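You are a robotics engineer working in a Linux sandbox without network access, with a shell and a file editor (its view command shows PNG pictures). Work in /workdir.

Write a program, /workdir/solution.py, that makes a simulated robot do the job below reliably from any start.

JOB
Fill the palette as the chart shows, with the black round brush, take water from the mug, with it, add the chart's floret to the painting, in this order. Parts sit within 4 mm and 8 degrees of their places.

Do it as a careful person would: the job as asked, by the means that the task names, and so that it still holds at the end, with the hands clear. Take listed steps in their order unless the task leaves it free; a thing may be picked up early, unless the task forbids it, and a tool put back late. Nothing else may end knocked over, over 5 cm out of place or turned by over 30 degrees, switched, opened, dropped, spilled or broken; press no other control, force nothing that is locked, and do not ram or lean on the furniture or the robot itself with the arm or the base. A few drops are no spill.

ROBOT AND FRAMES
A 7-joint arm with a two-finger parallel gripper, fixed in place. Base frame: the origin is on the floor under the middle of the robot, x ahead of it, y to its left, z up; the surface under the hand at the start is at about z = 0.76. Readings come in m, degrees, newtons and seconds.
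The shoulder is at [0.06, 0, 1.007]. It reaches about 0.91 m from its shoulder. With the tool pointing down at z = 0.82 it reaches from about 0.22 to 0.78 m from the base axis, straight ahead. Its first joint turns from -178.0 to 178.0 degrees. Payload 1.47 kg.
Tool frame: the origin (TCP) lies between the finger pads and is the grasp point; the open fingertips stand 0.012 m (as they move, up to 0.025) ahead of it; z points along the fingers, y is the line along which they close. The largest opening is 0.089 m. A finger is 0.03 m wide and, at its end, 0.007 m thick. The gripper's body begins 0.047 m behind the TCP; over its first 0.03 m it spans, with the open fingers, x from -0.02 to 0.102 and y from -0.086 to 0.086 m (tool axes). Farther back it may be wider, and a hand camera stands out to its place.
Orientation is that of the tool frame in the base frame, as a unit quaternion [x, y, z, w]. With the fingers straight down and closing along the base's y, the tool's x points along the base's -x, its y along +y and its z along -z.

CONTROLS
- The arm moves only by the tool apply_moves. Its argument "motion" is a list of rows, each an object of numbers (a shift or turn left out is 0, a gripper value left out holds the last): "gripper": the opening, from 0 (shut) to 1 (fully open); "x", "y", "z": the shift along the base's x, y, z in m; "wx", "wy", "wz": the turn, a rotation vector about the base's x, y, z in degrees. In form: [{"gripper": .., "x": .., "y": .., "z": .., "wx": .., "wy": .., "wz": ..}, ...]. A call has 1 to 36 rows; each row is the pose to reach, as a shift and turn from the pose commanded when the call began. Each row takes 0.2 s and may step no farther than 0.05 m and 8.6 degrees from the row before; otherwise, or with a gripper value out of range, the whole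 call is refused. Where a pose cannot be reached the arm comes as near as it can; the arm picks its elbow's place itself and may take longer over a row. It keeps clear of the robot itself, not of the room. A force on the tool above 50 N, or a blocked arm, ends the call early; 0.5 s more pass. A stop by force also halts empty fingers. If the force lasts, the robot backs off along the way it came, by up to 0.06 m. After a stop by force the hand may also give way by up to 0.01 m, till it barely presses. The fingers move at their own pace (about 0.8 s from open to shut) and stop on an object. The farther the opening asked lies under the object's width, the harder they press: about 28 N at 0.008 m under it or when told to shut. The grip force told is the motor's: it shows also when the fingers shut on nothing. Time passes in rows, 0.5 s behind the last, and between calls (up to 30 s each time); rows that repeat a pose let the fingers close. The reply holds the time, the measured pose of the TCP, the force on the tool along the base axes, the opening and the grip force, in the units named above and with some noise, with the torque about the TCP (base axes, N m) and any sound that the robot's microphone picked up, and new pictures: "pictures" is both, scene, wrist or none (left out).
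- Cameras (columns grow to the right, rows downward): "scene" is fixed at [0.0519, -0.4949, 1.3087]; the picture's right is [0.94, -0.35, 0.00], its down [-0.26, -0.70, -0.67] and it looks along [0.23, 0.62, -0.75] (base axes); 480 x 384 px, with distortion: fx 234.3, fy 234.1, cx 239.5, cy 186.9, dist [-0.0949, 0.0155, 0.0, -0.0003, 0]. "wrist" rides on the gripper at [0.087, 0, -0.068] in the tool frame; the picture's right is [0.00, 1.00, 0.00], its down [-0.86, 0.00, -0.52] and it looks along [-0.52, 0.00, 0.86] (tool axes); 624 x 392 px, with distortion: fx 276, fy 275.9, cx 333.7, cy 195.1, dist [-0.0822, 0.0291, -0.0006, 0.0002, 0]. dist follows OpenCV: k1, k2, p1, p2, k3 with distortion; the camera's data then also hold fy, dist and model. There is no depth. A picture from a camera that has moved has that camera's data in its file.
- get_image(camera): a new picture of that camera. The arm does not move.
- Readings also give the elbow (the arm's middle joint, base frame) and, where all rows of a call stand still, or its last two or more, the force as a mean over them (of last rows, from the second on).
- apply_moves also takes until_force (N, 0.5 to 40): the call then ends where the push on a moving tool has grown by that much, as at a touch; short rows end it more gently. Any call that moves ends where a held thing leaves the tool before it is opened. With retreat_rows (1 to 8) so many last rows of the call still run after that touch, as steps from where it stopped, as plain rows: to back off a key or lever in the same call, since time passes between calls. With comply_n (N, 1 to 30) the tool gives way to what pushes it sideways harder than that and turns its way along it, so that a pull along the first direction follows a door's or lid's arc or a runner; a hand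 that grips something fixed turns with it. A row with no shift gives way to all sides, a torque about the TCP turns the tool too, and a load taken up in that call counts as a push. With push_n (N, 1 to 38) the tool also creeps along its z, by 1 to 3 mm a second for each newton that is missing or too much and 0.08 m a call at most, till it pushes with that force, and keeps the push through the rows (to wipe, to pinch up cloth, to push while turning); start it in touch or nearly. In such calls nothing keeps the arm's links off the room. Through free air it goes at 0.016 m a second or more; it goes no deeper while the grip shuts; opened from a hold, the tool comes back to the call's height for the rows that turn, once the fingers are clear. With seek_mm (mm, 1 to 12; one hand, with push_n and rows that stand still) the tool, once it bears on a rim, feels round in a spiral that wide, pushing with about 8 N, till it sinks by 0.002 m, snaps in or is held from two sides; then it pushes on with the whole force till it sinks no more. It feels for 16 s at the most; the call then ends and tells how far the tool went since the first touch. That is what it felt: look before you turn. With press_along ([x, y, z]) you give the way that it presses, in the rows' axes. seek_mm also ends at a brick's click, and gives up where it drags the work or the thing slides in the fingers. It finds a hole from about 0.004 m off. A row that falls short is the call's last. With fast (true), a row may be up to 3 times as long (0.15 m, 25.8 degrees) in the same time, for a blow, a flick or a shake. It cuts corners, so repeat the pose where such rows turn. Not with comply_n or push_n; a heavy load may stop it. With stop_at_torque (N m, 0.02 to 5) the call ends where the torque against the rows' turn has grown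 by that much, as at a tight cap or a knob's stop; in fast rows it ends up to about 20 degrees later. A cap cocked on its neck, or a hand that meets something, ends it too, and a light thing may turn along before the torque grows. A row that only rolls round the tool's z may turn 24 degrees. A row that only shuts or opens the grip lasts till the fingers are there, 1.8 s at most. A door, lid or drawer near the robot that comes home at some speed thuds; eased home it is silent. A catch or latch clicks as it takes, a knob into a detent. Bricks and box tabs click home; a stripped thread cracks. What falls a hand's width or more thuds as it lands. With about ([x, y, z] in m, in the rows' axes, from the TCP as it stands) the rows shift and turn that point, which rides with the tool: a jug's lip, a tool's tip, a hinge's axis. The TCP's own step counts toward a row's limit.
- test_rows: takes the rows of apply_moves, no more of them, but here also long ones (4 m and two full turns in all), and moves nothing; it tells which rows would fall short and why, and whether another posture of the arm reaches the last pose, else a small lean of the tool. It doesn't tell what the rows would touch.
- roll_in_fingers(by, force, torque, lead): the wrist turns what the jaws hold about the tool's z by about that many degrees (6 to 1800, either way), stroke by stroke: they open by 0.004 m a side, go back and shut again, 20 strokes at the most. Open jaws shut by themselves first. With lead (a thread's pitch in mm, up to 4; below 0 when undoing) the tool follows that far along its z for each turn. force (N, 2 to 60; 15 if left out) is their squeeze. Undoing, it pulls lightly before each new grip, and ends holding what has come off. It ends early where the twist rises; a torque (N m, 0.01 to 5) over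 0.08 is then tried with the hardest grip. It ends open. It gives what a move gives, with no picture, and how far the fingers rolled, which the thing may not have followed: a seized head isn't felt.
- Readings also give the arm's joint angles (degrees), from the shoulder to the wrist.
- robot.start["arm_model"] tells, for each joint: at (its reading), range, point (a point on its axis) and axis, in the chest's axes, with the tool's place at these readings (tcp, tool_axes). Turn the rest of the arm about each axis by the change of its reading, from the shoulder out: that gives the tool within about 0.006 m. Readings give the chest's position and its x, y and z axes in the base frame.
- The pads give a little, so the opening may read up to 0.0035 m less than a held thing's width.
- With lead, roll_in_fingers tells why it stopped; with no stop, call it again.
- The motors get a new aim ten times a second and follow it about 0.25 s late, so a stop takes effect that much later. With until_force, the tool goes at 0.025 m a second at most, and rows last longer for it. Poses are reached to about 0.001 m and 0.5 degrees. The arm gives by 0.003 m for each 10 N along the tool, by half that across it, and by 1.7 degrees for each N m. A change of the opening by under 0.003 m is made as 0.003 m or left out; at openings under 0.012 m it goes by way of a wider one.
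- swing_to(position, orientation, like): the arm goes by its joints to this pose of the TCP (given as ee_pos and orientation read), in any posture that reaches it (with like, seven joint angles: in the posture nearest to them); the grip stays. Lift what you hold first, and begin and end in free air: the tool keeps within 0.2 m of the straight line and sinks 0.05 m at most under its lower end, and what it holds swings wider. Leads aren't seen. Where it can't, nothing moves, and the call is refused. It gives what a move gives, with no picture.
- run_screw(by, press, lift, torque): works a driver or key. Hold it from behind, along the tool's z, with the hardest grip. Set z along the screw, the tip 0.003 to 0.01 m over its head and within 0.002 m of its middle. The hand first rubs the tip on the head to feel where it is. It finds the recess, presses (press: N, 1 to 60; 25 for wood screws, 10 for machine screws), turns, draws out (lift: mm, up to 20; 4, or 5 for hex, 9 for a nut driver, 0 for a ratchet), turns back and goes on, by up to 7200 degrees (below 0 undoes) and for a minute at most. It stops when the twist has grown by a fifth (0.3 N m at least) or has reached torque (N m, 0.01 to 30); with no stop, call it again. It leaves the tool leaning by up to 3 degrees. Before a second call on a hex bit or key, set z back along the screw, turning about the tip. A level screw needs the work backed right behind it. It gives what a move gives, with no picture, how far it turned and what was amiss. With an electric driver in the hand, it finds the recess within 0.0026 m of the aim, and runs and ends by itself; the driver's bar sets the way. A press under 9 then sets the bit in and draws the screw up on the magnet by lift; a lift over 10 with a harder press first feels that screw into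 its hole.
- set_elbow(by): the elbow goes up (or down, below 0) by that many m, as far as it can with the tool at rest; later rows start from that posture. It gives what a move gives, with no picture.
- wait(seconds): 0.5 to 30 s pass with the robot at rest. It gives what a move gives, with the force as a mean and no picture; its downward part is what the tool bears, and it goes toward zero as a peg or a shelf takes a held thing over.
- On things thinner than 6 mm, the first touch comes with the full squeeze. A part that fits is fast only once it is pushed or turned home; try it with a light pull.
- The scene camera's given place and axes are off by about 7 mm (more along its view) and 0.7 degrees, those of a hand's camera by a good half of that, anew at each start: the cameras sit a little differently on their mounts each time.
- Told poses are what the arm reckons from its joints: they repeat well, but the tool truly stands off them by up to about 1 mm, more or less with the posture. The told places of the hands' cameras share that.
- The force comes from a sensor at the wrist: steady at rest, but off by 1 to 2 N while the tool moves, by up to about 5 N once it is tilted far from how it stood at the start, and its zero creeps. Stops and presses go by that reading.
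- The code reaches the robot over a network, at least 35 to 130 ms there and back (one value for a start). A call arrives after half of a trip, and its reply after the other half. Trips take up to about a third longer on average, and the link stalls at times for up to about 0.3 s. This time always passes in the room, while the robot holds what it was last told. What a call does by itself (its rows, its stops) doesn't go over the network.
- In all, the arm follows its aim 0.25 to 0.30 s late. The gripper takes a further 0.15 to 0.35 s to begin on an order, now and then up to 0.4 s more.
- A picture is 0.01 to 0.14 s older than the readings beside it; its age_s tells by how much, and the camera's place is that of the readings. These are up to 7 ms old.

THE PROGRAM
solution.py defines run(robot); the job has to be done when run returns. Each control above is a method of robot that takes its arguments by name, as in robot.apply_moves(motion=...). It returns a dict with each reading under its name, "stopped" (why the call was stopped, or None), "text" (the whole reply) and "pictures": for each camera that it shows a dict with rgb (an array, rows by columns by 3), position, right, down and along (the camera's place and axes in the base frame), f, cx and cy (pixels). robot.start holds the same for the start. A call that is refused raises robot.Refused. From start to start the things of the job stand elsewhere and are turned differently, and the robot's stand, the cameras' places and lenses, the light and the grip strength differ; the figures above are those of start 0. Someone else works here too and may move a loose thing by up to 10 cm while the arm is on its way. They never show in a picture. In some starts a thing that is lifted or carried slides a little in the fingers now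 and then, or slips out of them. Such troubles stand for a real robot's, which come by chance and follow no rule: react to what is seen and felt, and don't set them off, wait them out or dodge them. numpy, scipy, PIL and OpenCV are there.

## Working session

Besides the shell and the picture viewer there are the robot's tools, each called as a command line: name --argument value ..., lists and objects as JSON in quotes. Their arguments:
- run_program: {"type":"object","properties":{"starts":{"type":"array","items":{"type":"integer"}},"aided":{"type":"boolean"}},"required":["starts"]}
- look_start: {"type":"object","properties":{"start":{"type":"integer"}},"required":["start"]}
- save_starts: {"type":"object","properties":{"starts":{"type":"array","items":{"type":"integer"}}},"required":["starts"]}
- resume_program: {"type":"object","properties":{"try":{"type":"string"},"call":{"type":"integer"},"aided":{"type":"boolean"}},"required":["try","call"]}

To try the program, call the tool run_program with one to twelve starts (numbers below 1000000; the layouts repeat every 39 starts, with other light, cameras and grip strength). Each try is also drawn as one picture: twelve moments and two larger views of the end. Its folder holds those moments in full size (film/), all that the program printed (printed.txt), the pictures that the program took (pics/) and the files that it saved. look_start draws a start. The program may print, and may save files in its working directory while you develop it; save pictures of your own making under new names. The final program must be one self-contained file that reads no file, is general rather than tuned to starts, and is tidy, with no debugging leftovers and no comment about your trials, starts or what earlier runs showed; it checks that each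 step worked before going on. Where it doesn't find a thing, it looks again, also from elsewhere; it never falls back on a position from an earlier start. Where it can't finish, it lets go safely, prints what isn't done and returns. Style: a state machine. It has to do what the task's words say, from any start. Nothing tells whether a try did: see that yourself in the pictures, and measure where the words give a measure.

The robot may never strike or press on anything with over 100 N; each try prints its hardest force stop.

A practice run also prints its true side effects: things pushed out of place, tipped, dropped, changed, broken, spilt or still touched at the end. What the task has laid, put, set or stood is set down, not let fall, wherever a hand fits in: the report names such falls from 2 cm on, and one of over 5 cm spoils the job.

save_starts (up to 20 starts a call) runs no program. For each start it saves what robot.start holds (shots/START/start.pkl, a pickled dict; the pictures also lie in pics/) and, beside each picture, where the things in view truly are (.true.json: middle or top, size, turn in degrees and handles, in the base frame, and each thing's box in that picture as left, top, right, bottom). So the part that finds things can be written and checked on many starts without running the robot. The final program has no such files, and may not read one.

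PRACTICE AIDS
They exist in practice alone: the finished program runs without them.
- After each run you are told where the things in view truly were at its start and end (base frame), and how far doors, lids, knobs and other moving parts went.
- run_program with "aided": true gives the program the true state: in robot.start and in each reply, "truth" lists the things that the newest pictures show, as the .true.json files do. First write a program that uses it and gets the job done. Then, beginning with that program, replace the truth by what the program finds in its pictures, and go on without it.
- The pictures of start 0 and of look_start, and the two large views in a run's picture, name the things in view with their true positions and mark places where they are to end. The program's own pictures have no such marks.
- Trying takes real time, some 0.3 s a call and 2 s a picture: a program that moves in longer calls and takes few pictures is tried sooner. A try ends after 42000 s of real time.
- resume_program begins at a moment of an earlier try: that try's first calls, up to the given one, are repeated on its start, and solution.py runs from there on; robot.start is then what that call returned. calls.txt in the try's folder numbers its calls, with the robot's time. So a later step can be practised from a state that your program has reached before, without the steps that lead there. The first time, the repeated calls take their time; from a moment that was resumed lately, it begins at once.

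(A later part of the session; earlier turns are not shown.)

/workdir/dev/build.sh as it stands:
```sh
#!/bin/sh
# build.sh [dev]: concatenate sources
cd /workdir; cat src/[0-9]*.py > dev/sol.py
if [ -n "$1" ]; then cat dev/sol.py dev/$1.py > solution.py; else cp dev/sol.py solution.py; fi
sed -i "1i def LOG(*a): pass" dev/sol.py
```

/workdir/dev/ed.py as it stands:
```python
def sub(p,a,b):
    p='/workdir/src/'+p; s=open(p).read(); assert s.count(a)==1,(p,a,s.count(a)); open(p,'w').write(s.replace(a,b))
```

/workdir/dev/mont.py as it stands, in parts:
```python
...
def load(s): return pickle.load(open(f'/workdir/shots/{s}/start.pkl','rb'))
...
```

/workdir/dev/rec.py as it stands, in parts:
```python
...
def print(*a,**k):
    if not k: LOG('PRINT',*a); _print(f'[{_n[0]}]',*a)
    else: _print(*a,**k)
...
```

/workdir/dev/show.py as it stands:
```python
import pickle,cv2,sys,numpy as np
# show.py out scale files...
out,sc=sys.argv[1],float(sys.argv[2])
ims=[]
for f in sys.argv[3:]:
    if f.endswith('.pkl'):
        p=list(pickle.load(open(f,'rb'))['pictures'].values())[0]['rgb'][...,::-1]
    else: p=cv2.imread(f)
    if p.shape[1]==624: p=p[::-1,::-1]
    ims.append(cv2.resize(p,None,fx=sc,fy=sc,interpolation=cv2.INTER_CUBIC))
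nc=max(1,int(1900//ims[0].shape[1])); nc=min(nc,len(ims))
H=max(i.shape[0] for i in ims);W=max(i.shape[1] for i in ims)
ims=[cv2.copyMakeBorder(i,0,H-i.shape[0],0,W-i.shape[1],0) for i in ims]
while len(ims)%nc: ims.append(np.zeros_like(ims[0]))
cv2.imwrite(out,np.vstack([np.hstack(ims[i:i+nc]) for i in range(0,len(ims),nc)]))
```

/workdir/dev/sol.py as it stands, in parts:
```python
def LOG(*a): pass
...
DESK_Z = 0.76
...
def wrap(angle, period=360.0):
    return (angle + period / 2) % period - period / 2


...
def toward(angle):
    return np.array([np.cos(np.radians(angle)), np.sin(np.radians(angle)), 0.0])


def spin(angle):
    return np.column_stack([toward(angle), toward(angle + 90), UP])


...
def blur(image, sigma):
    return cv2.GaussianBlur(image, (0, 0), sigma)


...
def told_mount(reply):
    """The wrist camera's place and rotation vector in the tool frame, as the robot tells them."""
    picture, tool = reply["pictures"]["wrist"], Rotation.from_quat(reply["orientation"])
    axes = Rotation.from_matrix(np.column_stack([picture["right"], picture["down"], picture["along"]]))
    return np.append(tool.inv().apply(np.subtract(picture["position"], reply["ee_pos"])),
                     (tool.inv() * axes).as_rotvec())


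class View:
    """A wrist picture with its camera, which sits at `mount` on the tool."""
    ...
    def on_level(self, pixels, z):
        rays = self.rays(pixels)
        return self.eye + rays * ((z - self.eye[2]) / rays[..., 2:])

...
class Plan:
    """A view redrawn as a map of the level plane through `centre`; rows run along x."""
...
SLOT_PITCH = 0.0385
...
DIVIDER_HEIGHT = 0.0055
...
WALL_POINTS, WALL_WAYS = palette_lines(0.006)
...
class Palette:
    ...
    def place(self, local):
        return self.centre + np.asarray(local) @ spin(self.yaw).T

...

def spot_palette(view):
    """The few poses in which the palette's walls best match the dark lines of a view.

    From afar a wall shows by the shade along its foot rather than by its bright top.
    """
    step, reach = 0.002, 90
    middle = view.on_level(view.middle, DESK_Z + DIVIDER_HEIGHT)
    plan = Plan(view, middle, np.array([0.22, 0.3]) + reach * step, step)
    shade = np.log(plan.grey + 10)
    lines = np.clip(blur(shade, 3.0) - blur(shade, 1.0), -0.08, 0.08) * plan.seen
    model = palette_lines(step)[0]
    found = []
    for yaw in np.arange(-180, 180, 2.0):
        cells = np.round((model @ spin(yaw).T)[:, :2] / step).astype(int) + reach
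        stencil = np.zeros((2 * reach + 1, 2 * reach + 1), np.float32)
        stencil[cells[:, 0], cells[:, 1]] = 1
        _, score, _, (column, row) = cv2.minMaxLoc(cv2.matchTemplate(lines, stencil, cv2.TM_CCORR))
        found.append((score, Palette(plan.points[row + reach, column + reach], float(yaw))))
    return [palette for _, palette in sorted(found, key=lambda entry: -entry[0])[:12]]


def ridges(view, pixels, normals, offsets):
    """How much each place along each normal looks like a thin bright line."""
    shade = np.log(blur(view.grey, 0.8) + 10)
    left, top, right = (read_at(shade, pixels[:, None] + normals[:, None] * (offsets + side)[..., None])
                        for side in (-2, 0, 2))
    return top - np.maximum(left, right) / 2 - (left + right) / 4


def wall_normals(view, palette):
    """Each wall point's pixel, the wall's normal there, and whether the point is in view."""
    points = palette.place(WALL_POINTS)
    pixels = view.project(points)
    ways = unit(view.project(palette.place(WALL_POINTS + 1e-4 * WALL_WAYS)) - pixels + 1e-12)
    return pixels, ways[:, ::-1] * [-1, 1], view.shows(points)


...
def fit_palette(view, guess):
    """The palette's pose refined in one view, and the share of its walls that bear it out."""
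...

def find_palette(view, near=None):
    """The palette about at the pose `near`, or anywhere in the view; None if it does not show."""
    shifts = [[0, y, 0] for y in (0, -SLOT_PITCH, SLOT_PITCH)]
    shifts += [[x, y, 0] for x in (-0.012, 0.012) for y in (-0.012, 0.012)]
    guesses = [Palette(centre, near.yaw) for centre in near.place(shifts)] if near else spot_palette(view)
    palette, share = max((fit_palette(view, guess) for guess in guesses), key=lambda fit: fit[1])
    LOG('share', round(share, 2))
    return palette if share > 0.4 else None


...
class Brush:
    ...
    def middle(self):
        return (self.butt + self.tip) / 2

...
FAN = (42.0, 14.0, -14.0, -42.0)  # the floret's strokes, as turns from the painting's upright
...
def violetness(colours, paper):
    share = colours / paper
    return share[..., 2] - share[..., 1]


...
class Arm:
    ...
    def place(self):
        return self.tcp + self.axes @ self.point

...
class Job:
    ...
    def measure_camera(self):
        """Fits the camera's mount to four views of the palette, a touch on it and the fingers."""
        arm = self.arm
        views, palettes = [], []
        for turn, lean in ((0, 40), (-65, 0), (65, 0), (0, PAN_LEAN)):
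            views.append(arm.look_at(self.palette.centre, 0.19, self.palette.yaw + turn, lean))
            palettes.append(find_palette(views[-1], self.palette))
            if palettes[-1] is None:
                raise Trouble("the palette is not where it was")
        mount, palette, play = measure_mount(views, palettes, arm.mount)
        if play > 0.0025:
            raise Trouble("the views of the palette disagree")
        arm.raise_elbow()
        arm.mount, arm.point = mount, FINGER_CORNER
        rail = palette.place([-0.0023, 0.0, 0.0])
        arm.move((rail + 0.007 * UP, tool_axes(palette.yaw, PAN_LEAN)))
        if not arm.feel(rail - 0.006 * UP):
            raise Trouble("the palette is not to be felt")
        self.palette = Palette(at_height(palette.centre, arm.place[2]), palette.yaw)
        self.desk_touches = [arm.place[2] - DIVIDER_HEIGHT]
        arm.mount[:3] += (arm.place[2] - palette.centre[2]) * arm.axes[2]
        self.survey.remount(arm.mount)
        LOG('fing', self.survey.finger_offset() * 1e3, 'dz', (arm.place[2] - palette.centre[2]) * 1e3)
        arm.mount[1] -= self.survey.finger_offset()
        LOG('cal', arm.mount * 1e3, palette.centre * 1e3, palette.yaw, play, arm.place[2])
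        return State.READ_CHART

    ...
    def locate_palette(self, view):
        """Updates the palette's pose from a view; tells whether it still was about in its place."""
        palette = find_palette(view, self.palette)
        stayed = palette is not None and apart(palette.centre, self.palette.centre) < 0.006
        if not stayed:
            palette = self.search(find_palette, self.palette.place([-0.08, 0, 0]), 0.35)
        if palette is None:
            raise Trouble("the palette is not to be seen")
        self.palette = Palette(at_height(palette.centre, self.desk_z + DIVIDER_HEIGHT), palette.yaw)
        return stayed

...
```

View /workdir/runs/024_start8007/film.png

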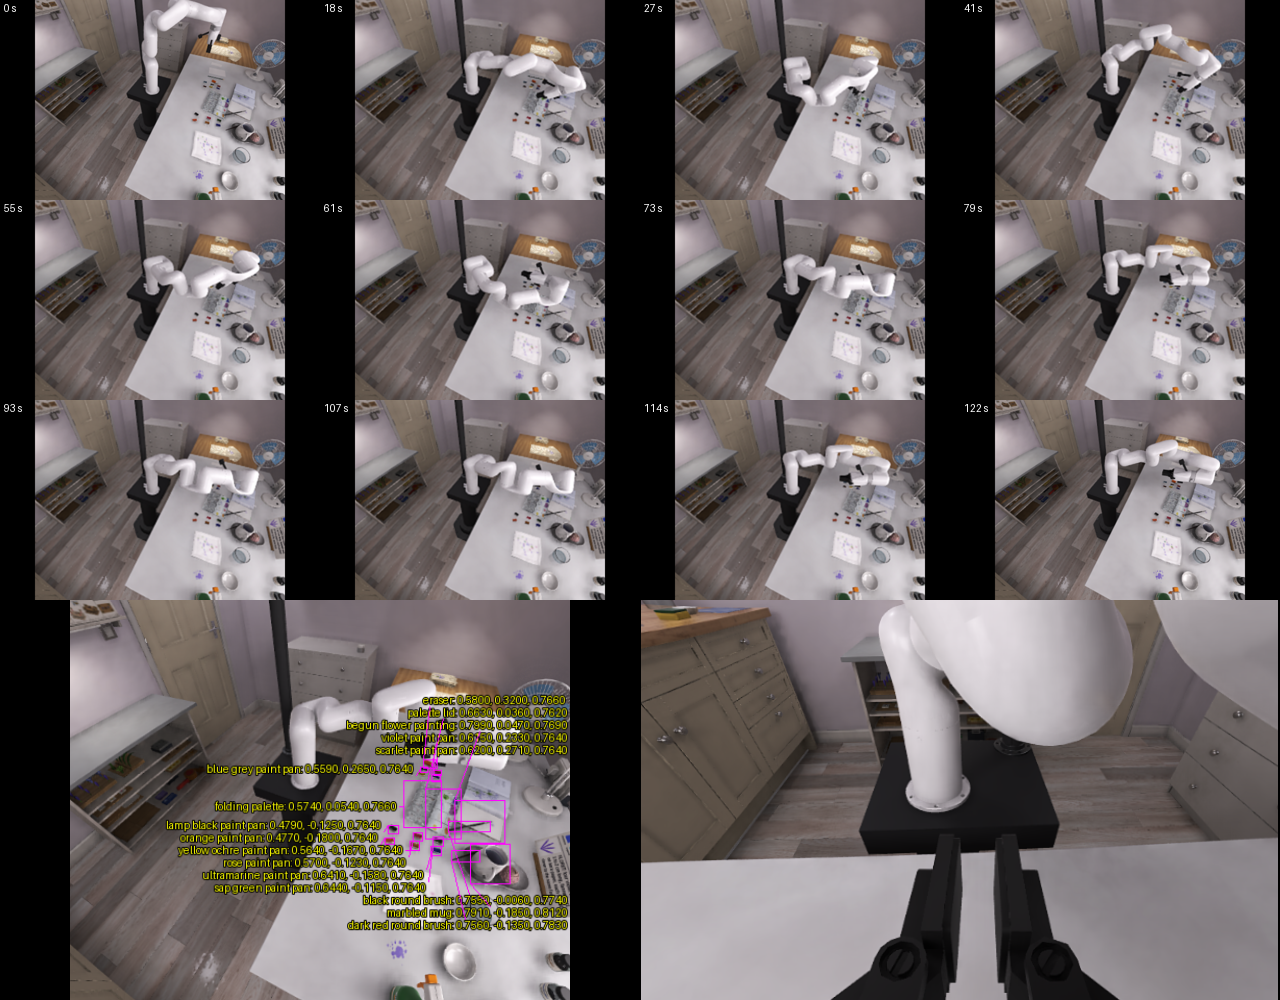

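```bash
cd /workdir && cat > dev/pv.py <<'EOF'
# views from a run's pics (png+json); tool pose is rebuilt from the nominal mount
from t6 import *
import json
def PV(f, opening=0.013):
    j=json.load(open(f.replace('.png','.json'))); j['rgb']=cv2.imread(f)[...,::-1]
    d=f.rsplit('/',1)[0]; j0=json.load(open(d+'/000_wrist.json'))
    A=lambda j:Rotation.from_matrix(np.column_stack([j['right'],j['down'],j['along']]))
    M=Rotation.from_quat([0,1,0,0]).inv()*A(j0); m=np.r_[.087,0,-.068,M.as_rotvec()]
    T=A(j)*M.inv()
    return View({'pictures':{'wrist':j},'ee_pos':np.array(j['position'])-T.apply(m[:3]),'orientation':T.as_quat(),'opening':opening},m)
EOF
cat > dev/t20.py <<'EOF'
from pv import *
for f in sys.argv[1:]:
    v=PV(f); print(f)
    for g in spot_palette(v):
        p,s=fit_palette(v,g); print('  ',g.yaw,p.centre,round(p.yaw,1),round(s,2))
EOF
python3 dev/t20.py runs/024_start8007/pics/005_wrist.png; python3 dev/show.py v/a.png 1.5 runs/024_start8007/pics/00[56]_wrist.png
```

```text
runs/024_start8007/pics/005_wrist.png
   -12.0 [0.585 0.057 0.771] -11.0 0.39
   -10.0 [0.583 0.049 0.77 ] -11.0 0.36
   170.0 [0.58  0.061 0.763] 169.1 0.26
   168.0 [0.58  0.061 0.763] 169.0 0.26
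   166.0 [0.577 0.054 0.782] 168.9 0.65
   -8.0 [0.583 0.049 0.77 ] -11.0 0.36
   -14.0 [0.621 0.054 0.762] -11.0 0.3
   172.0 [0.586 0.06  0.763] 168.9 0.24
   164.0 [0.581 0.048 0.763] 166.9 0.19
   -88.0 [ 0.559 -0.237  0.76 ] -87.6 0.07
   -86.0 [ 0.559 -0.235  0.762] -88.0 0.08
   174.0 [0.539 0.057 0.766] 169.8 0.17
```

View /workdir/v/a.png

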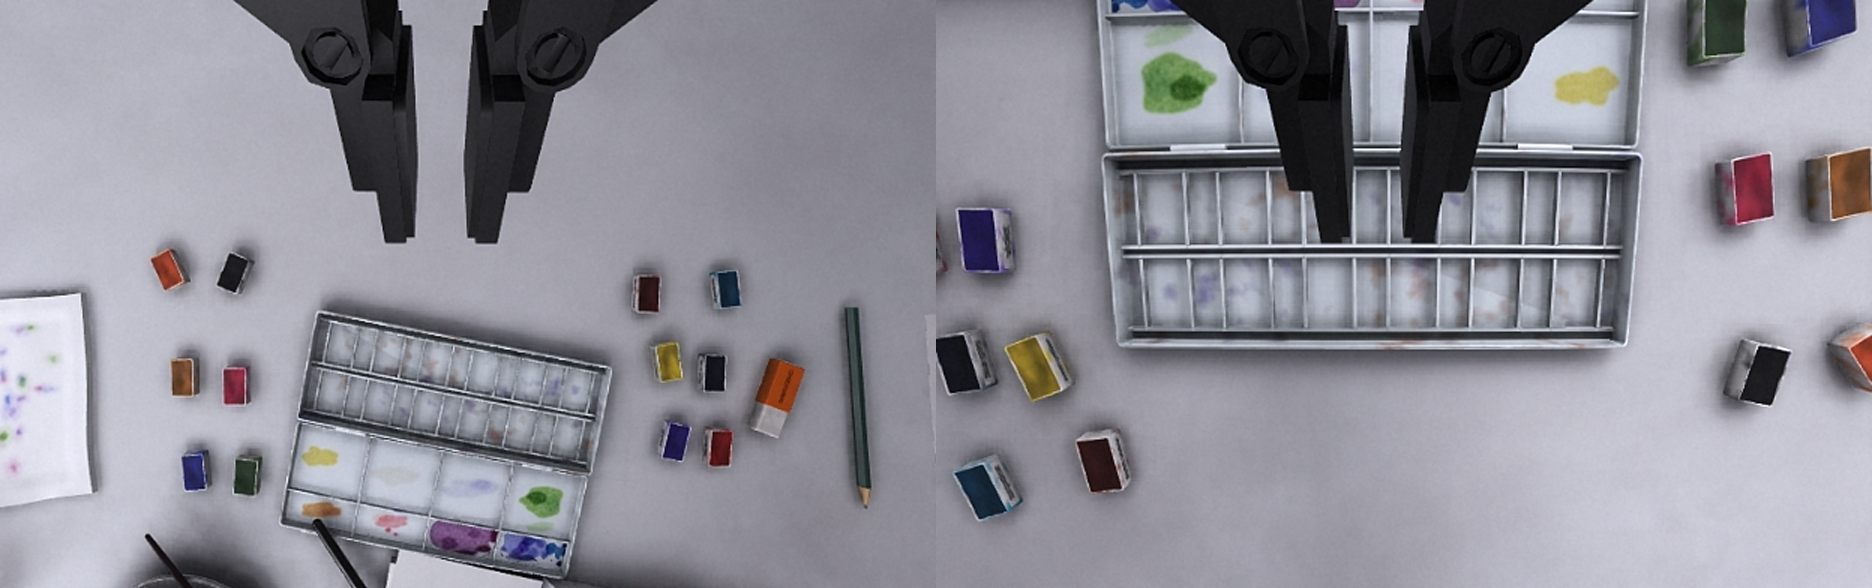

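```bash
cd /workdir && grep -h "] cal" runs/02[23]_*/log.txt | cut -c1-150 | head -20; cat > dev/e1.py <<'EOF'
from ed import sub
sub('20_palette.py', '''def find_palette(view, near=None):
    """The palette about at the pose `near`, or anywhere in the view; None if it does not show."""
    shifts = [[0, y, 0] for y in (0, -SLOT_PITCH, SLOT_PITCH)]
    shifts += [[x, y, 0] for x in (-0.012, 0.012) for y in (-0.012, 0.012)]
    guesses = [Palette(centre, near.yaw) for centre in near.place(shifts)] if near else spot_palette(view)
    palette, share = max((fit_palette(view, guess) for guess in guesses), key=lambda fit: fit[1])
    LOG('share', round(share, 2))
    return palette if share > 0.4 else None
''', '''def best_palette(view, guesses):
    """The best fit from among the guesses, or None if none is borne out."""
    palette, share = max((fit_palette(view, guess) for guess in guesses), key=lambda fit: fit[1])
    LOG('share', round(share, 2))
    return palette if share > 0.4 else None


def track_palette(view, near):
    """The palette about at the pose `near`, or None."""
    shifts = [[0, y, 0] for y in (0, -SLOT_PITCH, SLOT_PITCH)]
    shifts += [[x, y, 0] for x in (-0.012, 0.012) for y in (-0.012, 0.012)]
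    return best_palette(view, [Palette(centre, near.yaw) for centre in near.place(shifts)])


def find_palette(view):
    """The palette anywhere in the view, or None.

    It may seem nearer or farther than it is, and only its lid tells which way round it lies.
    """
    palette = best_palette(view, [Palette(view.eye + scale * (guess.centre - view.eye), guess.yaw)
                                  for guess in spot_palette(view) for scale in (0.94, 0.97, 1, 1.03, 1.06)])
    return palette and best_palette(view, [Palette(palette.centre, wrap(palette.yaw + turn))
                                           for turn in (0, 180)])
''')
sub('80_job.py', "find_palette(views[-1], self.palette)", "track_palette(views[-1], self.palette)")
sub('80_job.py', "palette = find_palette(view, self.palette)", "palette = track_palette(view, self.palette)")
EOF
python3 dev/e1.py; sh dev/build.sh rec; nproc
cat > dev/t21.py <<'EOF'
from pv import *
import sol, multiprocessing as mp
cv2.setNumThreads(1)
def one(f):
    out=[]; sh=[]
    sol.LOG=lambda *a: sh.append(a[1])
    for dz in (0,-.024,-.012,.012,.024):
        v=PV(f); v.eye=v.eye+[0,0,dz]; t=time.process_time(); p=find_palette(v); t=time.process_time()-t
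        if dz==0: p0=p
        if p is None: out.append('NONE'); continue
        tw=fit_palette(v,Palette(p.centre,p.yaw+180))[1]
        bad=abs(wrap(p.yaw+11))>3 or np.linalg.norm(p.centre-[0,0,dz]-p0.centre)>.003
        out.append(('BAD' if bad else '')+f'{sh[-1]:.2f}/{tw:.2f}')
    return f[5:].split('/')[0],round(p0.centre[2]*1e3),' '.join(out),round(t,1)
fs=[sorted(glob.glob(d+'/pics/*wrist.png'))[1] for d in sorted(glob.glob('runs/02[234]_*')+glob.glob('runs/01[47]_*'))]
with mp.Pool() as P:
    for r in P.imap(one,fs): print(*r)
EOF
OMP_NUM_THREADS=1 OPENBLAS_NUM_THREADS=1 timeout 560 python3 dev/t21.py
```

```text
[5,19] cal [  78.23    0.59  -61.9  -430.13 -427.51 1535.5 ] [524.37 152.94 765.33] -10.992136832128773 0.0002448016209248606 0.7655522227044455
[5,16] cal [  82.86   -2.29  -66.2  -431.36 -428.36 1530.3 ] [523.93 -46.89 765.68] -10.937891950947987 0.0001052815906059167 0.7653765417640123
[5,16] cal [  87.14    1.86  -63.85 -421.49 -421.85 1526.24] [524.74   2.7  765.65] -10.446400273189694 0.0002824951332616768 0.7659661883749437
[5,19] cal [  88.26    4.35  -66.47 -424.84 -436.47 1529.54] [524.19  53.04 765.36] -10.820241603783476 0.00019106037912319356 0.7653634980775506
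[5,22] cal [  85.86    0.33  -71.71 -433.05 -426.77 1527.53] [523.9  151.88 764.84] -10.81240819864978 0.00028400705248935625 0.7639856896494777
[5,22] cal [  82.27   -0.15  -70.38 -426.19 -428.88 1528.02] [524.22 152.57 765.81] -10.878543100443483 0.0002545541981728172 0.7658735678604207
[5,19] cal [  88.19   -1.6   -71.68 -426.78 -433.54 1526.31] [574.34  53.07 765.42] -10.954661957150506 0.00020697812400400931 0.7645877606931955
[5,16] cal [  86.76   -3.45  -65.07 -425.16 -425.37 1530.92] [524.45  52.83 765.93] -10.880219732958908 0.00027756639340421023 0.7658529703594198
[5,22] cal [  87.97   -0.84  -62.47 -424.   -420.76 1525.99] [523.88 -47.74 765.24] -11.069119084785891 0.00027613882516494564 0.7653747806302241
[5,16] cal [  88.54    0.19  -68.55 -419.75 -427.79 1528.85] [524.41  53.07 765.57] -10.906618462807186 0.00012280270232072093 0.7657557521681537
[5,19] cal [  88.2     0.14  -71.78 -420.35 -430.37 1534.4 ] [524.72 103.06 765.44] -10.673345383731295 0.00023360792645635747 0.7661998127528137
[5,19] cal [  91.19    5.13  -69.68 -426.36 -434.26 1530.56] [523.93 103.51 765.64] -11.024009224570845 0.0010430616105967677 0.7646639864333002
[5,16] cal [  87.89    0.51  -70.01 -420.61 -427.42 1530.65] [524.03   2.52 765.88] -11.14085692943285 9.260569310365695e-05 0.7654760366542952
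[5,22] cal [  86.56   -1.41  -64.47 -433.67 -435.02 1520.84] [524.54 153.01 765.31] -10.585680607687507 0.00021808422336483854 0.7644727913815088
[5,19] cal [  85.06    2.92  -74.62 -421.13 -422.95 1520.35] [523.78   2.85 765.27] -10.76120272453007 0.0001771008297501869 0.765166018061298
[5,19] cal [  85.38    1.6   -63.09 -428.74 -424.72 1533.31] [524.19  52.79 765.63] -11.007632661325374 0.0002664837310055033 0.7653872916704141
[5,19] cal [  84.41   -1.27  -58.3  -430.25 -427.94 1530.06] [524.19 152.79 765.63] -10.89435760967123 0.0002831121895122267 0.7655006332985499
[5,13] cal [  83.97    3.2   -72.68 -420.26 -431.31 1529.29] [524.07   2.8  765.43] -10.977105785305671 0.00015576549092636603 0.7643767622795369
2
014_start1 766 0.65/0.55 0.65/0.55 0.65/0.55 0.65/0.55 0.65/0.55 2.2
014_start2 765 0.64/0.60 BAD0.52/0.47 0.63/0.60 0.64/0.60 0.64/0.60 2.4
014_start5 772 0.70/0.67 0.70/0.67 0.70/0.67 0.70/0.67 NONE 2.3
014_start6 762 0.74/0.69 0.74/0.69 0.74/0.69 0.74/0.69 0.74/0.69 2.3
014_start7 769 0.76/0.74 0.76/0.74 0.76/0.74 0.76/0.74 NONE 2.3
014_start8 763 0.79/0.68 0.79/0.68 0.79/0.68 0.79/0.68 0.79/0.68 2.1
017_start10 764 0.77/0.68 0.77/0.68 0.77/0.68 0.77/0.68 0.77/0.68 2.5
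017_start11 761 0.73/0.63 0.73/0.63 0.73/0.63 0.73/0.63 0.73/0.63 2.5
017_start12 770 0.75/0.64 0.75/0.64 0.75/0.64 0.75/0.64 BAD0.55/0.50 2.5
017_start14 776 0.63/0.53 0.63/0.53 0.63/0.53 0.63/0.53 NONE 2.2
017_start6 762 0.73/0.69 0.73/0.69 0.73/0.69 0.73/0.69 0.73/0.69 2.4
017_start9 762 0.70/0.68 0.70/0.68 0.70/0.68 0.70/0.68 0.70/0.68 2.4
022_start14 776 0.63/0.53 0.63/0.53 0.63/0.53 0.63/0.53 NONE 2.3
022_start15 769 0.75/0.67 0.76/0.67 0.75/0.67 0.75/0.67 BAD0.41/0.38 2.4
022_start16 770 0.60/0.59 0.60/0.59 0.60/0.59 0.60/0.59 NONE 2.2
022_start18 766 0.69/0.68 0.69/0.68 0.69/0.68 0.69/0.68 0.69/0.68 2.4
022_start19 762 0.69/0.59 BAD0.54/0.49 0.69/0.59 0.69/0.59 0.69/0.59 2.4
022_start20 767 0.67/0.60 0.67/0.60 0.67/0.60 0.67/0.60 0.67/0.60 2.5
023_start21 762 0.73/0.64 0.73/0.64 0.73/0.64 0.73/0.64 0.73/0.64 2.4
023_start22 768 0.76/0.72 0.76/0.72 0.76/0.72 0.76/0.72 NONE 2.2
023_start23 769 0.71/0.63 0.71/0.63 0.71/0.63 0.71/0.63 NONE 2.0
023_start24 764 0.71/0.69 0.71/0.69 0.71/0.69 0.71/0.69 0.71/0.69 2.2
023_start25 762 0.69/0.67 BAD0.53/0.51 0.69/0.67 0.69/0.67 0.69/0.67 2.4
023_start26 761 0.60/0.56 0.60/0.56 0.60/0.56 0.60/0.56 0.60/0.56 2.4
023_start27 763 0.77/0.73 0.77/0.73 0.77/0.73 0.77/0.73 0.77/0.73 2.3
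023_start28 768 0.72/0.63 0.72/0.63 0.72/0.63 0.72/0.63 0.72/0.63 2.3
023_start30 760 0.64/0.61 0.64/0.61 0.64/0.61 0.64/0.61 0.64/0.61 2.3
023_start31 771 0.71/0.67 0.71/0.67 0.71/0.67 0.70/0.67 NONE 2.2
023_start32 776 0.75/0.66 0.75/0.66 0.75/0.66 0.75/0.66 NONE 2.2
023_start33 762 0.68/0.66 0.68/0.66 0.68/0.66 0.68/0.66 0.68/0.66 2.3
024_start1000 774 0.72/0.63 0.72/0.63 0.72/0.63 0.72/0.63 NONE 2.1
024_start2001 772 0.76/0.64 0.76/0.64 0.76/0.64 0.76/0.64 NONE 2.2
024_start3002 769 0.77/0.64 0.77/0.64 0.77/0.64 0.77/0.64 0.77/0.64 2.3
024_start34 765 0.69/0.60 0.69/0.60 0.69/0.60 0.69/0.60 0.69/0.60 2.3
024_start35 767 0.73/0.68 0.73/0.68 0.73/0.68 0.73/0.68 0.73/0.68 2.3
024_start37 760 0.73/0.61 BAD0.53/0.47 0.73/0.61 0.73/0.61 0.73/0.61 2.2
024_start38 774 0.68/0.58 0.68/0.58 0.68/0.58 0.68/0.58 NONE 2.1
024_start4003 757 0.73/0.68 0.73/0.68 0.73/0.68 0.73/0.68 0.73/0.68 2.3
024_start5004 773 0.69/0.61 0.69/0.61 0.69/0.61 0.69/0.61 BAD0.43/0.36 2.2
024_start6005 771 0.77/0.62 0.77/0.62 0.77/0.62 0.77/0.62 0.77/0.62 2.4
024_start7006 770 0.70/0.65 0.70/0.65 0.70/0.65 0.70/0.65 NONE 1.8
024_start8007 783 0.76/0.65 0.76/0.65 0.76/0.65 NONE NONE 1.9
```

```bash
cd /workdir && cat > dev/e1.py <<'EOF'
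from ed import sub
sub('20_palette.py', '''    palette = best_palette(view, [Palette(view.eye + scale * (guess.centre - view.eye), guess.yaw)
                                  for guess in spot_palette(view) for scale in (0.94, 0.97, 1, 1.03, 1.06)])
    return palette and best_palette(view, [Palette(palette.centre, wrap(palette.yaw + turn))
                                           for turn in (0, 180)])
''', '''    heights = DESK_Z + DIVIDER_HEIGHT + np.linspace(-0.024, 0.024, 5)
    palette = best_palette(view, [guess for z in heights for guess in spot_palette(view, z)])
    if palette is None:
        return None
    return max((Palette(palette.centre, wrap(palette.yaw + turn)) for turn in (0, 180)),
               key=lambda palette: lid_walls(view, palette))
''')
sub('20_palette.py', '''def find_palette(view):
''', '''def lid_walls(view, palette):
    """How strongly lines show where the walls of the open lid would be."""
    pixels, normals, shown = wall_normals(view, palette)
    lid = shown & (WALL_POINTS[:, 0] > 0.05)
    contrast = np.ptp(ridges(view, pixels[lid], normals[lid], np.arange(-2.5, 3, 0.5)), axis=1)
    return np.clip(contrast - 0.03, 0, 0.1).sum()


def find_palette(view):
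''')
sub('20_palette.py', '''def spot_palette(view):
    """The few poses in which the palette's walls best match the dark lines of a view.
''', '''def spot_palette(view, z):
    """The few poses at the height `z` in which the palette's walls best match a view's dark lines.
''')
sub('20_palette.py', '''    middle = view.on_level(view.middle, DESK_Z + DIVIDER_HEIGHT)
    plan = Plan(view, middle, np.array''', '''    plan = Plan(view, view.on_level(view.middle, z), np.array''')
sub('20_palette.py', "-entry[0])[:12]]", "-entry[0])[:8]]")
EOF
python3 dev/e1.py; sh dev/build.sh rec
cat > dev/t21.py <<'EOF'
from pv import *
import sol, multiprocessing as mp
cv2.setNumThreads(1)
def one(f):
    out=[]; sh=[]
    sol.LOG=lambda *a: sh.append(a[1])
    for dz in (0,-.018,.018):
        v=PV(f); v.eye=v.eye+[0,0,dz]; t=time.process_time(); p=find_palette(v); t=time.process_time()-t
        if dz==0: p0=p
        if p is None: out.append('NONE'); continue
        tw=lid_walls(v,Palette(p.centre,p.yaw+180))
        bad=abs(wrap(p.yaw+11))>3 or np.linalg.norm(p.centre-[0,0,dz]-p0.centre)>.003
        out.append(('BAD' if bad else '')+f'{sh[-1]:.2f}'+(f'({lid_walls(v,p):.1f}/{tw:.1f})' if dz==0 else ''))
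    return f[14:].split('/')[0],' '.join(out),round(t,1)
fs=[sorted(glob.glob(d+'/pics/*wrist.png'))[1] for d in sorted(glob.glob('runs/02[234]_*')+glob.glob('runs/01[47]_*'))]
with mp.Pool() as P:
    for r in P.imap(one,fs): print(*r,flush=True)
EOF
OMP_NUM_THREADS=1 OPENBLAS_NUM_THREADS=1 timeout 570 python3 dev/t21.py
```

```text
1 0.66(11.5/0.0) 0.66 0.66 2.4
2 0.65(11.8/0.5) 0.64 0.64 2.4
5 0.71(11.7/0.0) 0.71 0.71 2.4
6 0.74(12.1/0.2) 0.74 0.74 2.5
7 0.77(12.2/0.5) 0.76 0.76 2.5
8 0.79(13.2/0.9) 0.79 0.79 2.5
10 0.77(12.4/0.2) 0.77 0.77 2.5
11 0.73(12.0/0.0) 0.73 0.73 2.5
12 0.76(12.3/0.2) 0.75 0.75 2.6
14 0.63(11.8/0.1) 0.63 0.63 2.5
6 0.73(11.9/0.1) 0.74 0.74 2.5
9 0.70(11.8/0.3) 0.70 0.70 2.5
14 0.63(11.8/0.1) 0.63 0.63 2.6
15 0.75(13.4/0.4) 0.76 0.76 2.4
16 0.60(11.1/0.1) 0.60 0.60 2.5
18 0.69(11.8/0.0) 0.69 0.69 2.5
19 0.69(12.3/0.0) 0.69 0.69 2.5
20 0.68(12.2/0.2) 0.67 0.67 2.5
21 0.73(12.0/0.6) 0.73 0.73 2.5
22 0.76(12.3/0.1) 0.76 0.76 2.5
23 0.71(12.4/0.1) 0.71 0.71 2.4
24 0.72(12.0/0.0) 0.71 0.71 2.4
25 0.70(12.1/0.3) 0.70 0.70 2.4
26 0.60(11.1/0.0) 0.60 0.60 2.3
27 0.77(12.7/0.1) 0.77 0.77 2.3
28 0.73(13.1/0.2) 0.72 0.72 2.4
30 0.64(11.4/0.7) 0.64 0.64 2.4
31 0.71(11.8/0.0) 0.71 0.71 2.3
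32 0.75(12.8/0.2) 0.75 0.75 2.4
33 0.68(11.7/0.8) 0.68 0.68 2.4
1000 0.72(12.0/0.4) 0.72 0.72 2.4
2001 0.76(12.0/0.3) 0.76 0.76 2.4
3002 0.78(12.7/0.2) 0.78 0.78 2.4
34 0.69(11.9/0.3) 0.70 0.70 2.4
35 0.74(12.1/0.1) 0.74 0.74 2.4
37 0.73(12.7/0.3) 0.73 0.73 2.4
38 0.68(11.9/0.0) 0.69 0.68 2.3
4003 0.73(12.1/0.1) 0.73 0.73 2.5
5004 0.69(11.5/0.3) 0.70 0.69 2.4
6005 0.78(12.7/0.2) 0.78 0.78 2.4
7006 0.70(11.7/0.0) 0.70 0.70 2.3
8007 0.76(12.5/0.1) 0.76 0.65 2.5
```

```bash
cd /workdir; cat > dev/fl2.py <<'EOF'
# fl2.py dirs: floret after the last stroke, from pics/, with stroke lengths measured from the foot
from pv import *
ims=[]
for d in sys.argv[1:]:
    fs=[f for f in sorted(glob.glob(d+'/pics/*wrist.json')) if abs(json.load(open(f))['along'][2]+.905)<.006 and json.load(open(f))['position'][2]<1.03]
    if not fs: print(d,'no floret'); continue
    v=PV(fs[-1].replace('.json','.png'),.009); c=v.on_level(np.array([v.middle[0],38.]),.7697)
    p=Plan(v,c,0.022,0.00015); im=p.rgb[::-1,::-1]; im=np.clip(im*220/np.median(im),0,255).astype(np.uint8)[...,::-1].copy()
    paper=np.median(p.rgb,axis=(0,1)); m=violetness(blur(p.rgb,2),paper)>.12
    lab,n=ndimage.label(m); big=lab==np.bincount(lab[m]).argmax(); P=p.points[big]
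    up=toward(-13); foot=P[np.argsort(P@up)[:40]].mean(0)+.001*up; Ls=[]
    for a in FAN:
        q=(P-foot)@spin(-13+a); Ls.append(round(float(q[abs(np.degrees(np.arctan2(q[:,1],q[:,0])))<9,0].max()*1e3),1))
    print(d[5:],len(fs),'stroke pictures; lengths mm',Ls)
    cv2.putText(im,d.split('start')[1],(4,18),0,.6,(0,0,0),1); cv2.line(im,(5,285),(5+67,285),(0,0,0),2)
    ims.append(im)
while len(ims)%6: ims.append(ims[0]*0)
cv2.imwrite('v/a.png',np.vstack([np.hstack(ims[i:i+6]) for i in range(0,len(ims),6)]))
EOF
python3 dev/fl2.py runs/024_*
```

```text
024_start1000 4 stroke pictures; lengths mm [14.1, 13.8, 14.4, 15.1]
024_start2001 4 stroke pictures; lengths mm [14.3, 15.1, 14.3, 15.2]
024_start3002 4 stroke pictures; lengths mm [13.9, 14.4, 15.2, 14.6]
024_start34 4 stroke pictures; lengths mm [15.0, 14.7, 15.5, 14.9]
024_start35 4 stroke pictures; lengths mm [14.3, 14.8, 15.3, 15.8]
024_start37 4 stroke pictures; lengths mm [14.2, 14.5, 14.3, 15.2]
024_start38 4 stroke pictures; lengths mm [16.4, 15.3, 15.0, 15.9]
024_start4003 4 stroke pictures; lengths mm [14.4, 13.9, 14.4, 14.6]
024_start5004 4 stroke pictures; lengths mm [14.5, 14.3, 13.2, 14.5]
024_start6005 4 stroke pictures; lengths mm [13.1, 9.3, 12.4, 13.7]
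024_start7006 4 stroke pictures; lengths mm [14.3, 13.5, 13.2, 14.1]
runs/024_start8007 no floret
```

View /workdir/v/a.png

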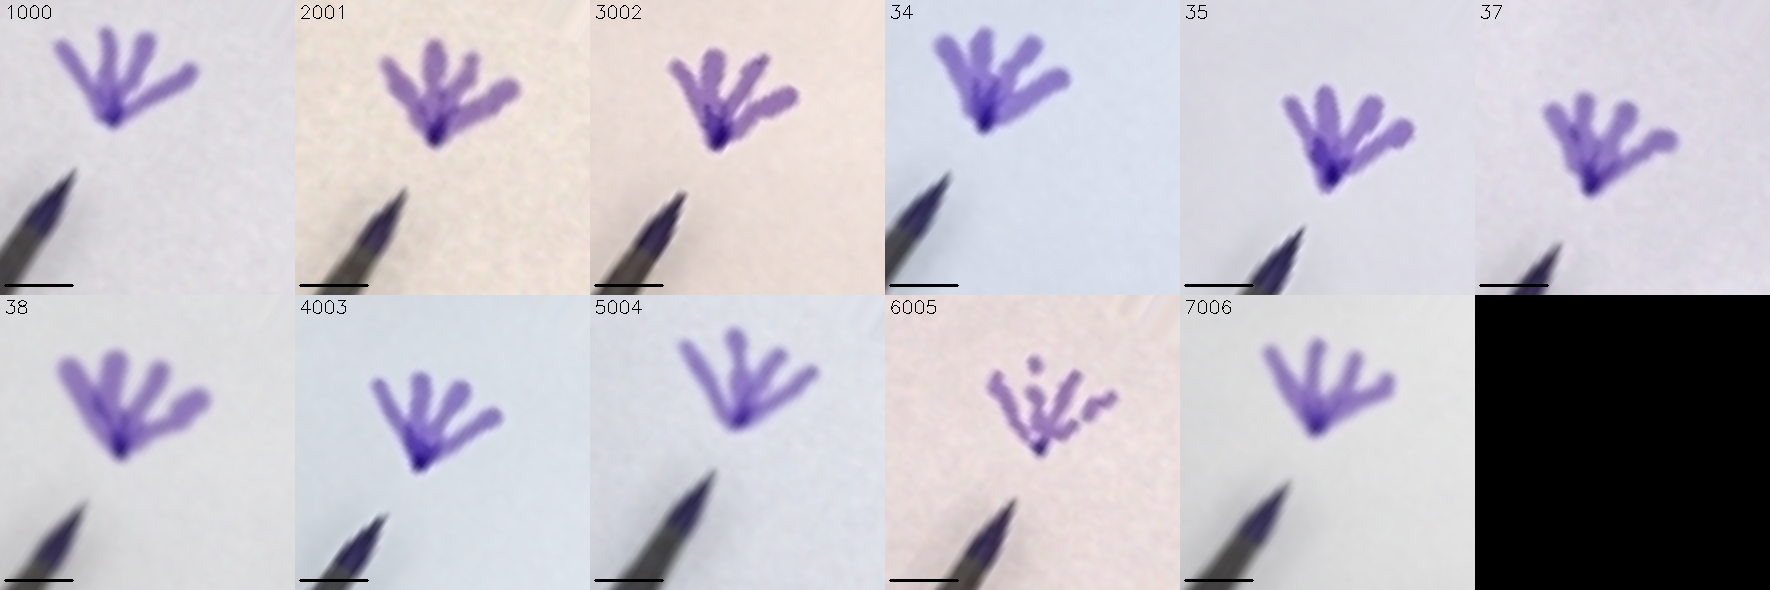

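```bash
cd /workdir; cp v/a.png v/fl024.png; sh dev/build.sh rec; tail -3 solution.py
```

```text
    if not k: LOG('PRINT',*a); _print(f'[{_n[0]}]',*a)
    else: _print(*a,**k)
def run(robot): _run(Rec(robot))
```

run_program --starts '[6005,8007,5004,38]' --aided true

```text
start 6005: the program ran to its end; ended at 463 s after 231 calls; force stops 0; side effects: none; picture: runs/025_start6005/film.png
truly, at the start (base frame, m): lemon yellow paint pan middle [0.569, 0.161, 0.764], turned -87.0 degrees; yellow ochre paint pan middle [0.551, -0.217, 0.764], turned -90.0 degrees; orange paint pan middle [0.48, -0.227, 0.764], turned -88.0 degrees; scarlet paint pan middle [0.629, 0.222, 0.764], turned -95.0 degrees; rose paint pan middle [0.564, -0.172, 0.764], turned -97.0 degrees; violet paint pan middle [0.643, 0.171, 0.764], turned -99.0 degrees; ultramarine paint pan middle [0.637, -0.25, 0.764], turned -104.0 degrees; turquoise paint pan middle [0.493, 0.233, 0.764], turned -116.0 degrees; sap green paint pan middle [0.633, -0.167, 0.764], turned -93.0 degrees; burnt sienna paint pan middle [0.476, 0.186, 0.764], turned -78.0 degrees; blue grey paint pan middle [0.543, 0.213, 0.764], turned -85.0 degrees; lamp black paint pan middle [0.486, -0.171, 0.764], turned -95.0 degrees; black round brush middle [0.755, -0.056, 0.774], turned -57.0 degrees; marbled mug middle [0.777, -0.24, 0.812], turned -99.0 degrees; begun flower painting middle [0.799, -0.003, 0.769], its own corners [[0.728, 0.075, 0.769], [0.701, -0.041, 0.769], [0.871, -0.081, 0.769], [0.898, 0.035, 0.769]], 100% lying open; eraser middle [0.58, 0.27, 0.766], turned -20.0 degrees
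truly, at the end (base frame, m): lemon yellow paint pan middle [0.612, 0.097, 0.766], turned -101.0 degrees; yellow ochre paint pan middle [0.605, 0.058, 0.766], turned -101.0 degrees; orange paint pan middle [0.597, 0.02, 0.766], turned -101.0 degrees; scarlet paint pan middle [0.589, -0.016, 0.766], turned -101.0 degrees; rose paint pan middle [0.583, -0.055, 0.766], turned -101.0 degrees; violet paint pan middle [0.575, -0.093, 0.766], turned -101.0 degrees; ultramarine paint pan middle [0.574, 0.104, 0.766], turned -101.0 degrees; turquoise paint pan middle [0.566, 0.066, 0.766], turned -101.0 degrees; sap green paint pan middle [0.559, 0.029, 0.766], turned -101.0 degrees; burnt sienna paint pan middle [0.552, -0.009, 0.766], turned -101.0 degrees; blue grey paint pan middle [0.544, -0.047, 0.766], turned -100.0 degrees; lamp black paint pan middle [0.538, -0.085, 0.766], turned -101.0 degrees; black round brush middle [0.756, -0.056, 0.774], turned -57.0 degrees; marbled mug middle [0.777, -0.24, 0.812], turned -99.0 degrees; begun flower painting middle [0.8, -0.003, 0.769], its own corners [[0.729, 0.075, 0.769], [0.701, -0.04, 0.769], [0.871, -0.082, 0.769], [0.899, 0.034, 0.769]], 100% lying open; folding palette middle [0.574, 0.006, 0.766], turned -101.0 degrees
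truly, parts that move: palette lid turns from 0 (shut) to 180 (open) degrees: 180 at the start, 180 to 180 on the way, 180 at the end; pad cover turns from 0 (shut) to 184 (open) degrees: -0 at the start, -0 to -0 on the way, -0 at the end; brush tuft turns from 0 (shut) to 75 (open) degrees: 0 at the start, 0 to 0 on the way, 0 at the end
[81] The job is done.

start 8007: the program ran to its end; ended at 475 s after 228 calls; force stops 0; side effects: none; picture: runs/025_start8007/film.png
truly, at the start (base frame, m): lemon yellow paint pan middle [0.55, 0.226, 0.764], turned -81.0 degrees; yellow ochre paint pan middle [0.564, -0.167, 0.764], turned -88.0 degrees; orange paint pan middle [0.477, -0.18, 0.764], turned -63.0 degrees; scarlet paint pan middle [0.62, 0.271, 0.764], turned -94.0 degrees; rose paint pan middle [0.57, -0.123, 0.764], turned -89.0 degrees; violet paint pan middle [0.615, 0.233, 0.764], turned -102.0 degrees; ultramarine paint pan middle [0.641, -0.158, 0.764], turned -84.0 degrees; turquoise paint pan middle [0.491, 0.276, 0.764], turned -83.0 degrees; sap green paint pan middle [0.644, -0.115, 0.764], turned -95.0 degrees; burnt sienna paint pan middle [0.495, 0.208, 0.764], turned -92.0 degrees; blue grey paint pan middle [0.559, 0.265, 0.764], turned -92.0 degrees; lamp black paint pan middle [0.479, -0.125, 0.764], turned -112.0 degrees; black round brush middle [0.755, -0.006, 0.774], turned -57.0 degrees; marbled mug middle [0.791, -0.185, 0.812], turned -94.0 degrees; begun flower painting middle [0.799, 0.047, 0.769], its own corners [[0.728, 0.125, 0.769], [0.701, 0.01, 0.769], [0.871, -0.031, 0.769], [0.898, 0.085, 0.769]], 100% lying open; eraser middle [0.58, 0.32, 0.766], turned -20.0 degrees
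truly, at the end (base frame, m): lemon yellow paint pan middle [0.613, 0.144, 0.766], turned -101.0 degrees; yellow ochre paint pan middle [0.606, 0.106, 0.766], turned -101.0 degrees; orange paint pan middle [0.598, 0.069, 0.766], turned -101.0 degrees; scarlet paint pan middle [0.591, 0.03, 0.766], turned -102.0 degrees; rose paint pan middle [0.583, -0.008, 0.766], turned -101.0 degrees; violet paint pan middle [0.576, -0.046, 0.766], turned -101.0 degrees; ultramarine paint pan middle [0.574, 0.152, 0.766], turned -101.0 degrees; turquoise paint pan middle [0.567, 0.113, 0.766], turned -101.0 degrees; sap green paint pan middle [0.56, 0.075, 0.766], turned -102.0 degrees; burnt sienna paint pan middle [0.553, 0.038, 0.766], turned -101.0 degrees; blue grey paint pan middle [0.545, 0.0, 0.766], turned -101.0 degrees; lamp black paint pan middle [0.537, -0.038, 0.766], turned -102.0 degrees; black round brush middle [0.756, -0.006, 0.774], turned -57.0 degrees; marbled mug middle [0.791, -0.185, 0.812], turned -94.0 degrees; begun flower painting middle [0.801, 0.048, 0.769], its own corners [[0.729, 0.125, 0.769], [0.702, 0.01, 0.769], [0.872, -0.03, 0.769], [0.9, 0.085, 0.769]], 100% lying open; folding palette middle [0.575, 0.053, 0.766], turned -101.0 degrees
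truly, parts that move: palette lid turns from 0 (shut) to 180 (open) degrees: 180 at the start, 180 to 180 on the way, 180 at the end; pad cover turns from 0 (shut) to 184 (open) degrees: -0 at the start, -0 to -0 on the way, -0 at the end; brush tuft turns from 0 (shut) to 75 (open) degrees: 0 at the start, 0 to 0 on the way, 0 at the end
[78] The job is done.

start 5004: the program ran to its end; ended at 493 s after 232 calls; force stops 0; side effects: none; picture: runs/025_start5004/film.png
truly, at the start (base frame, m): lemon yellow paint pan middle [0.55, 0.226, 0.764], turned -81.0 degrees; yellow ochre paint pan middle [0.564, -0.167, 0.764], turned -88.0 degrees; orange paint pan middle [0.477, -0.18, 0.764], turned -63.0 degrees; scarlet paint pan middle [0.62, 0.271, 0.764], turned -94.0 degrees; rose paint pan middle [0.57, -0.123, 0.764], turned -89.0 degrees; violet paint pan middle [0.615, 0.233, 0.764], turned -102.0 degrees; ultramarine paint pan middle [0.641, -0.158, 0.764], turned -84.0 degrees; turquoise paint pan middle [0.491, 0.276, 0.764], turned -83.0 degrees; sap green paint pan middle [0.644, -0.115, 0.764], turned -95.0 degrees; burnt sienna paint pan middle [0.495, 0.208, 0.764], turned -92.0 degrees; blue grey paint pan middle [0.559, 0.265, 0.764], turned -92.0 degrees; lamp black paint pan middle [0.479, -0.125, 0.764], turned -112.0 degrees; black round brush middle [0.755, -0.006, 0.774], turned -57.0 degrees; marbled mug middle [0.791, -0.185, 0.812], turned -94.0 degrees; begun flower painting middle [0.8, 0.047, 0.769], its own corners [[0.728, 0.125, 0.769], [0.701, 0.009, 0.769], [0.871, -0.031, 0.769], [0.898, 0.085, 0.769]], 100% lying open; folding palette middle [0.574, 0.053, 0.766], turned -101.0 degrees
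truly, at the end (base frame, m): lemon yellow paint pan middle [0.613, 0.145, 0.766], turned -101.0 degrees; yellow ochre paint pan middle [0.605, 0.107, 0.766], turned -101.0 degrees; orange paint pan middle [0.598, 0.07, 0.766], turned -101.0 degrees; scarlet paint pan middle [0.591, 0.032, 0.766], turned -101.0 degrees; rose paint pan middle [0.584, -0.005, 0.766], turned -101.0 degrees; violet paint pan middle [0.576, -0.044, 0.766], turned -101.0 degrees; ultramarine paint pan middle [0.574, 0.152, 0.766], turned -101.0 degrees; turquoise paint pan middle [0.567, 0.115, 0.766], turned -101.0 degrees; sap green paint pan middle [0.559, 0.077, 0.766], turned -101.0 degrees; burnt sienna paint pan middle [0.553, 0.039, 0.766], turned -101.0 degrees; blue grey paint pan middle [0.546, 0.002, 0.766], turned -101.0 degrees; lamp black paint pan middle [0.538, -0.037, 0.766], turned -101.0 degrees; black round brush middle [0.756, -0.006, 0.774], turned -57.0 degrees; marbled mug middle [0.791, -0.185, 0.812], turned -94.0 degrees; begun flower painting middle [0.8, 0.047, 0.769], its own corners [[0.729, 0.125, 0.769], [0.701, 0.01, 0.769], [0.871, -0.032, 0.769], [0.899, 0.084, 0.769]], 100% lying open; folding palette middle [0.575, 0.054, 0.766], turned -101.0 degrees
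truly, parts that move: palette lid turns from 0 (shut) to 180 (open) degrees: 180 at the start, 180 to 180 on the way, 180 at the end; pad cover turns from 0 (shut) to 184 (open) degrees: -0 at the start, -0 to -0 on the way, -0 at the end; brush tuft turns from 0 (shut) to 75 (open) degrees: -0 at the start, -0 to -0 on the way, 0 at the end
[79] The job is done.

start 38: the program ran to its end; ended at 503 s after 235 calls; force stops 0; side effects: none; picture: runs/025_start38/film.png
truly, at the start (base frame, m): lemon yellow paint pan middle [0.569, 0.161, 0.764], turned -87.0 degrees; yellow ochre paint pan middle [0.551, -0.217, 0.764], turned -90.0 degrees; orange paint pan middle [0.48, -0.227, 0.764], turned -88.0 degrees; scarlet paint pan middle [0.629, 0.222, 0.764], turned -95.0 degrees; rose paint pan middle [0.564, -0.172, 0.764], turned -97.0 degrees; violet paint pan middle [0.643, 0.171, 0.764], turned -99.0 degrees; ultramarine paint pan middle [0.637, -0.25, 0.764], turned -104.0 degrees; turquoise paint pan middle [0.493, 0.233, 0.764], turned -116.0 degrees; sap green paint pan middle [0.633, -0.167, 0.764], turned -93.0 degrees; burnt sienna paint pan middle [0.476, 0.186, 0.764], turned -78.0 degrees; blue grey paint pan middle [0.543, 0.213, 0.764], turned -85.0 degrees; lamp black paint pan middle [0.486, -0.171, 0.764], turned -95.0 degrees; black round brush middle [0.755, -0.056, 0.774], turned -57.0 degrees; marbled mug middle [0.777, -0.24, 0.812], turned -99.0 degrees; begun flower painting middle [0.799, -0.003, 0.769], its own corners [[0.728, 0.075, 0.769], [0.701, -0.041, 0.769], [0.871, -0.081, 0.769], [0.898, 0.035, 0.769]], 100% lying open; folding palette middle [0.574, 0.003, 0.766], turned -101.0 degrees
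truly, at the end (base frame, m): lemon yellow paint pan middle [0.612, 0.093, 0.766], turned -101.0 degrees; yellow ochre paint pan middle [0.605, 0.056, 0.766], turned -102.0 degrees; orange paint pan middle [0.598, 0.018, 0.766], turned -101.0 degrees; scarlet paint pan middle [0.591, -0.021, 0.766], turned -101.0 degrees; rose paint pan middle [0.585, -0.058, 0.766], turned -101.0 degrees; violet paint pan middle [0.577, -0.096, 0.766], turned -100.0 degrees; ultramarine paint pan middle [0.575, 0.1, 0.766], turned -101.0 degrees; turquoise paint pan middle [0.568, 0.063, 0.766], turned -100.0 degrees; sap green paint pan middle [0.559, 0.025, 0.766], turned -102.0 degrees; burnt sienna paint pan middle [0.553, -0.013, 0.766], turned -101.0 degrees; blue grey paint pan middle [0.546, -0.05, 0.766], turned -101.0 degrees; lamp black paint pan middle [0.539, -0.09, 0.766], turned -100.0 degrees; black round brush middle [0.756, -0.057, 0.774], turned -57.0 degrees; marbled mug middle [0.777, -0.24, 0.812], turned -99.0 degrees; begun flower painting middle [0.8, -0.003, 0.769], its own corners [[0.729, 0.075, 0.769], [0.701, -0.04, 0.769], [0.871, -0.082, 0.769], [0.899, 0.034, 0.769]], 100% lying open; folding palette middle [0.575, 0.002, 0.766], turned -101.0 degrees
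truly, parts that move: palette lid turns from 0 (shut) to 180 (open) degrees: 180 at the start, 180 to 180 on the way, 180 at the end; pad cover turns from 0 (shut) to 184 (open) degrees: -0 at the start, -0 to -0 on the way, -0 at the end; brush tuft turns from 0 (shut) to 75 (open) degrees: 0 at the start, 0 to 0 on the way, 0 at the end
[82] The job is done.
```

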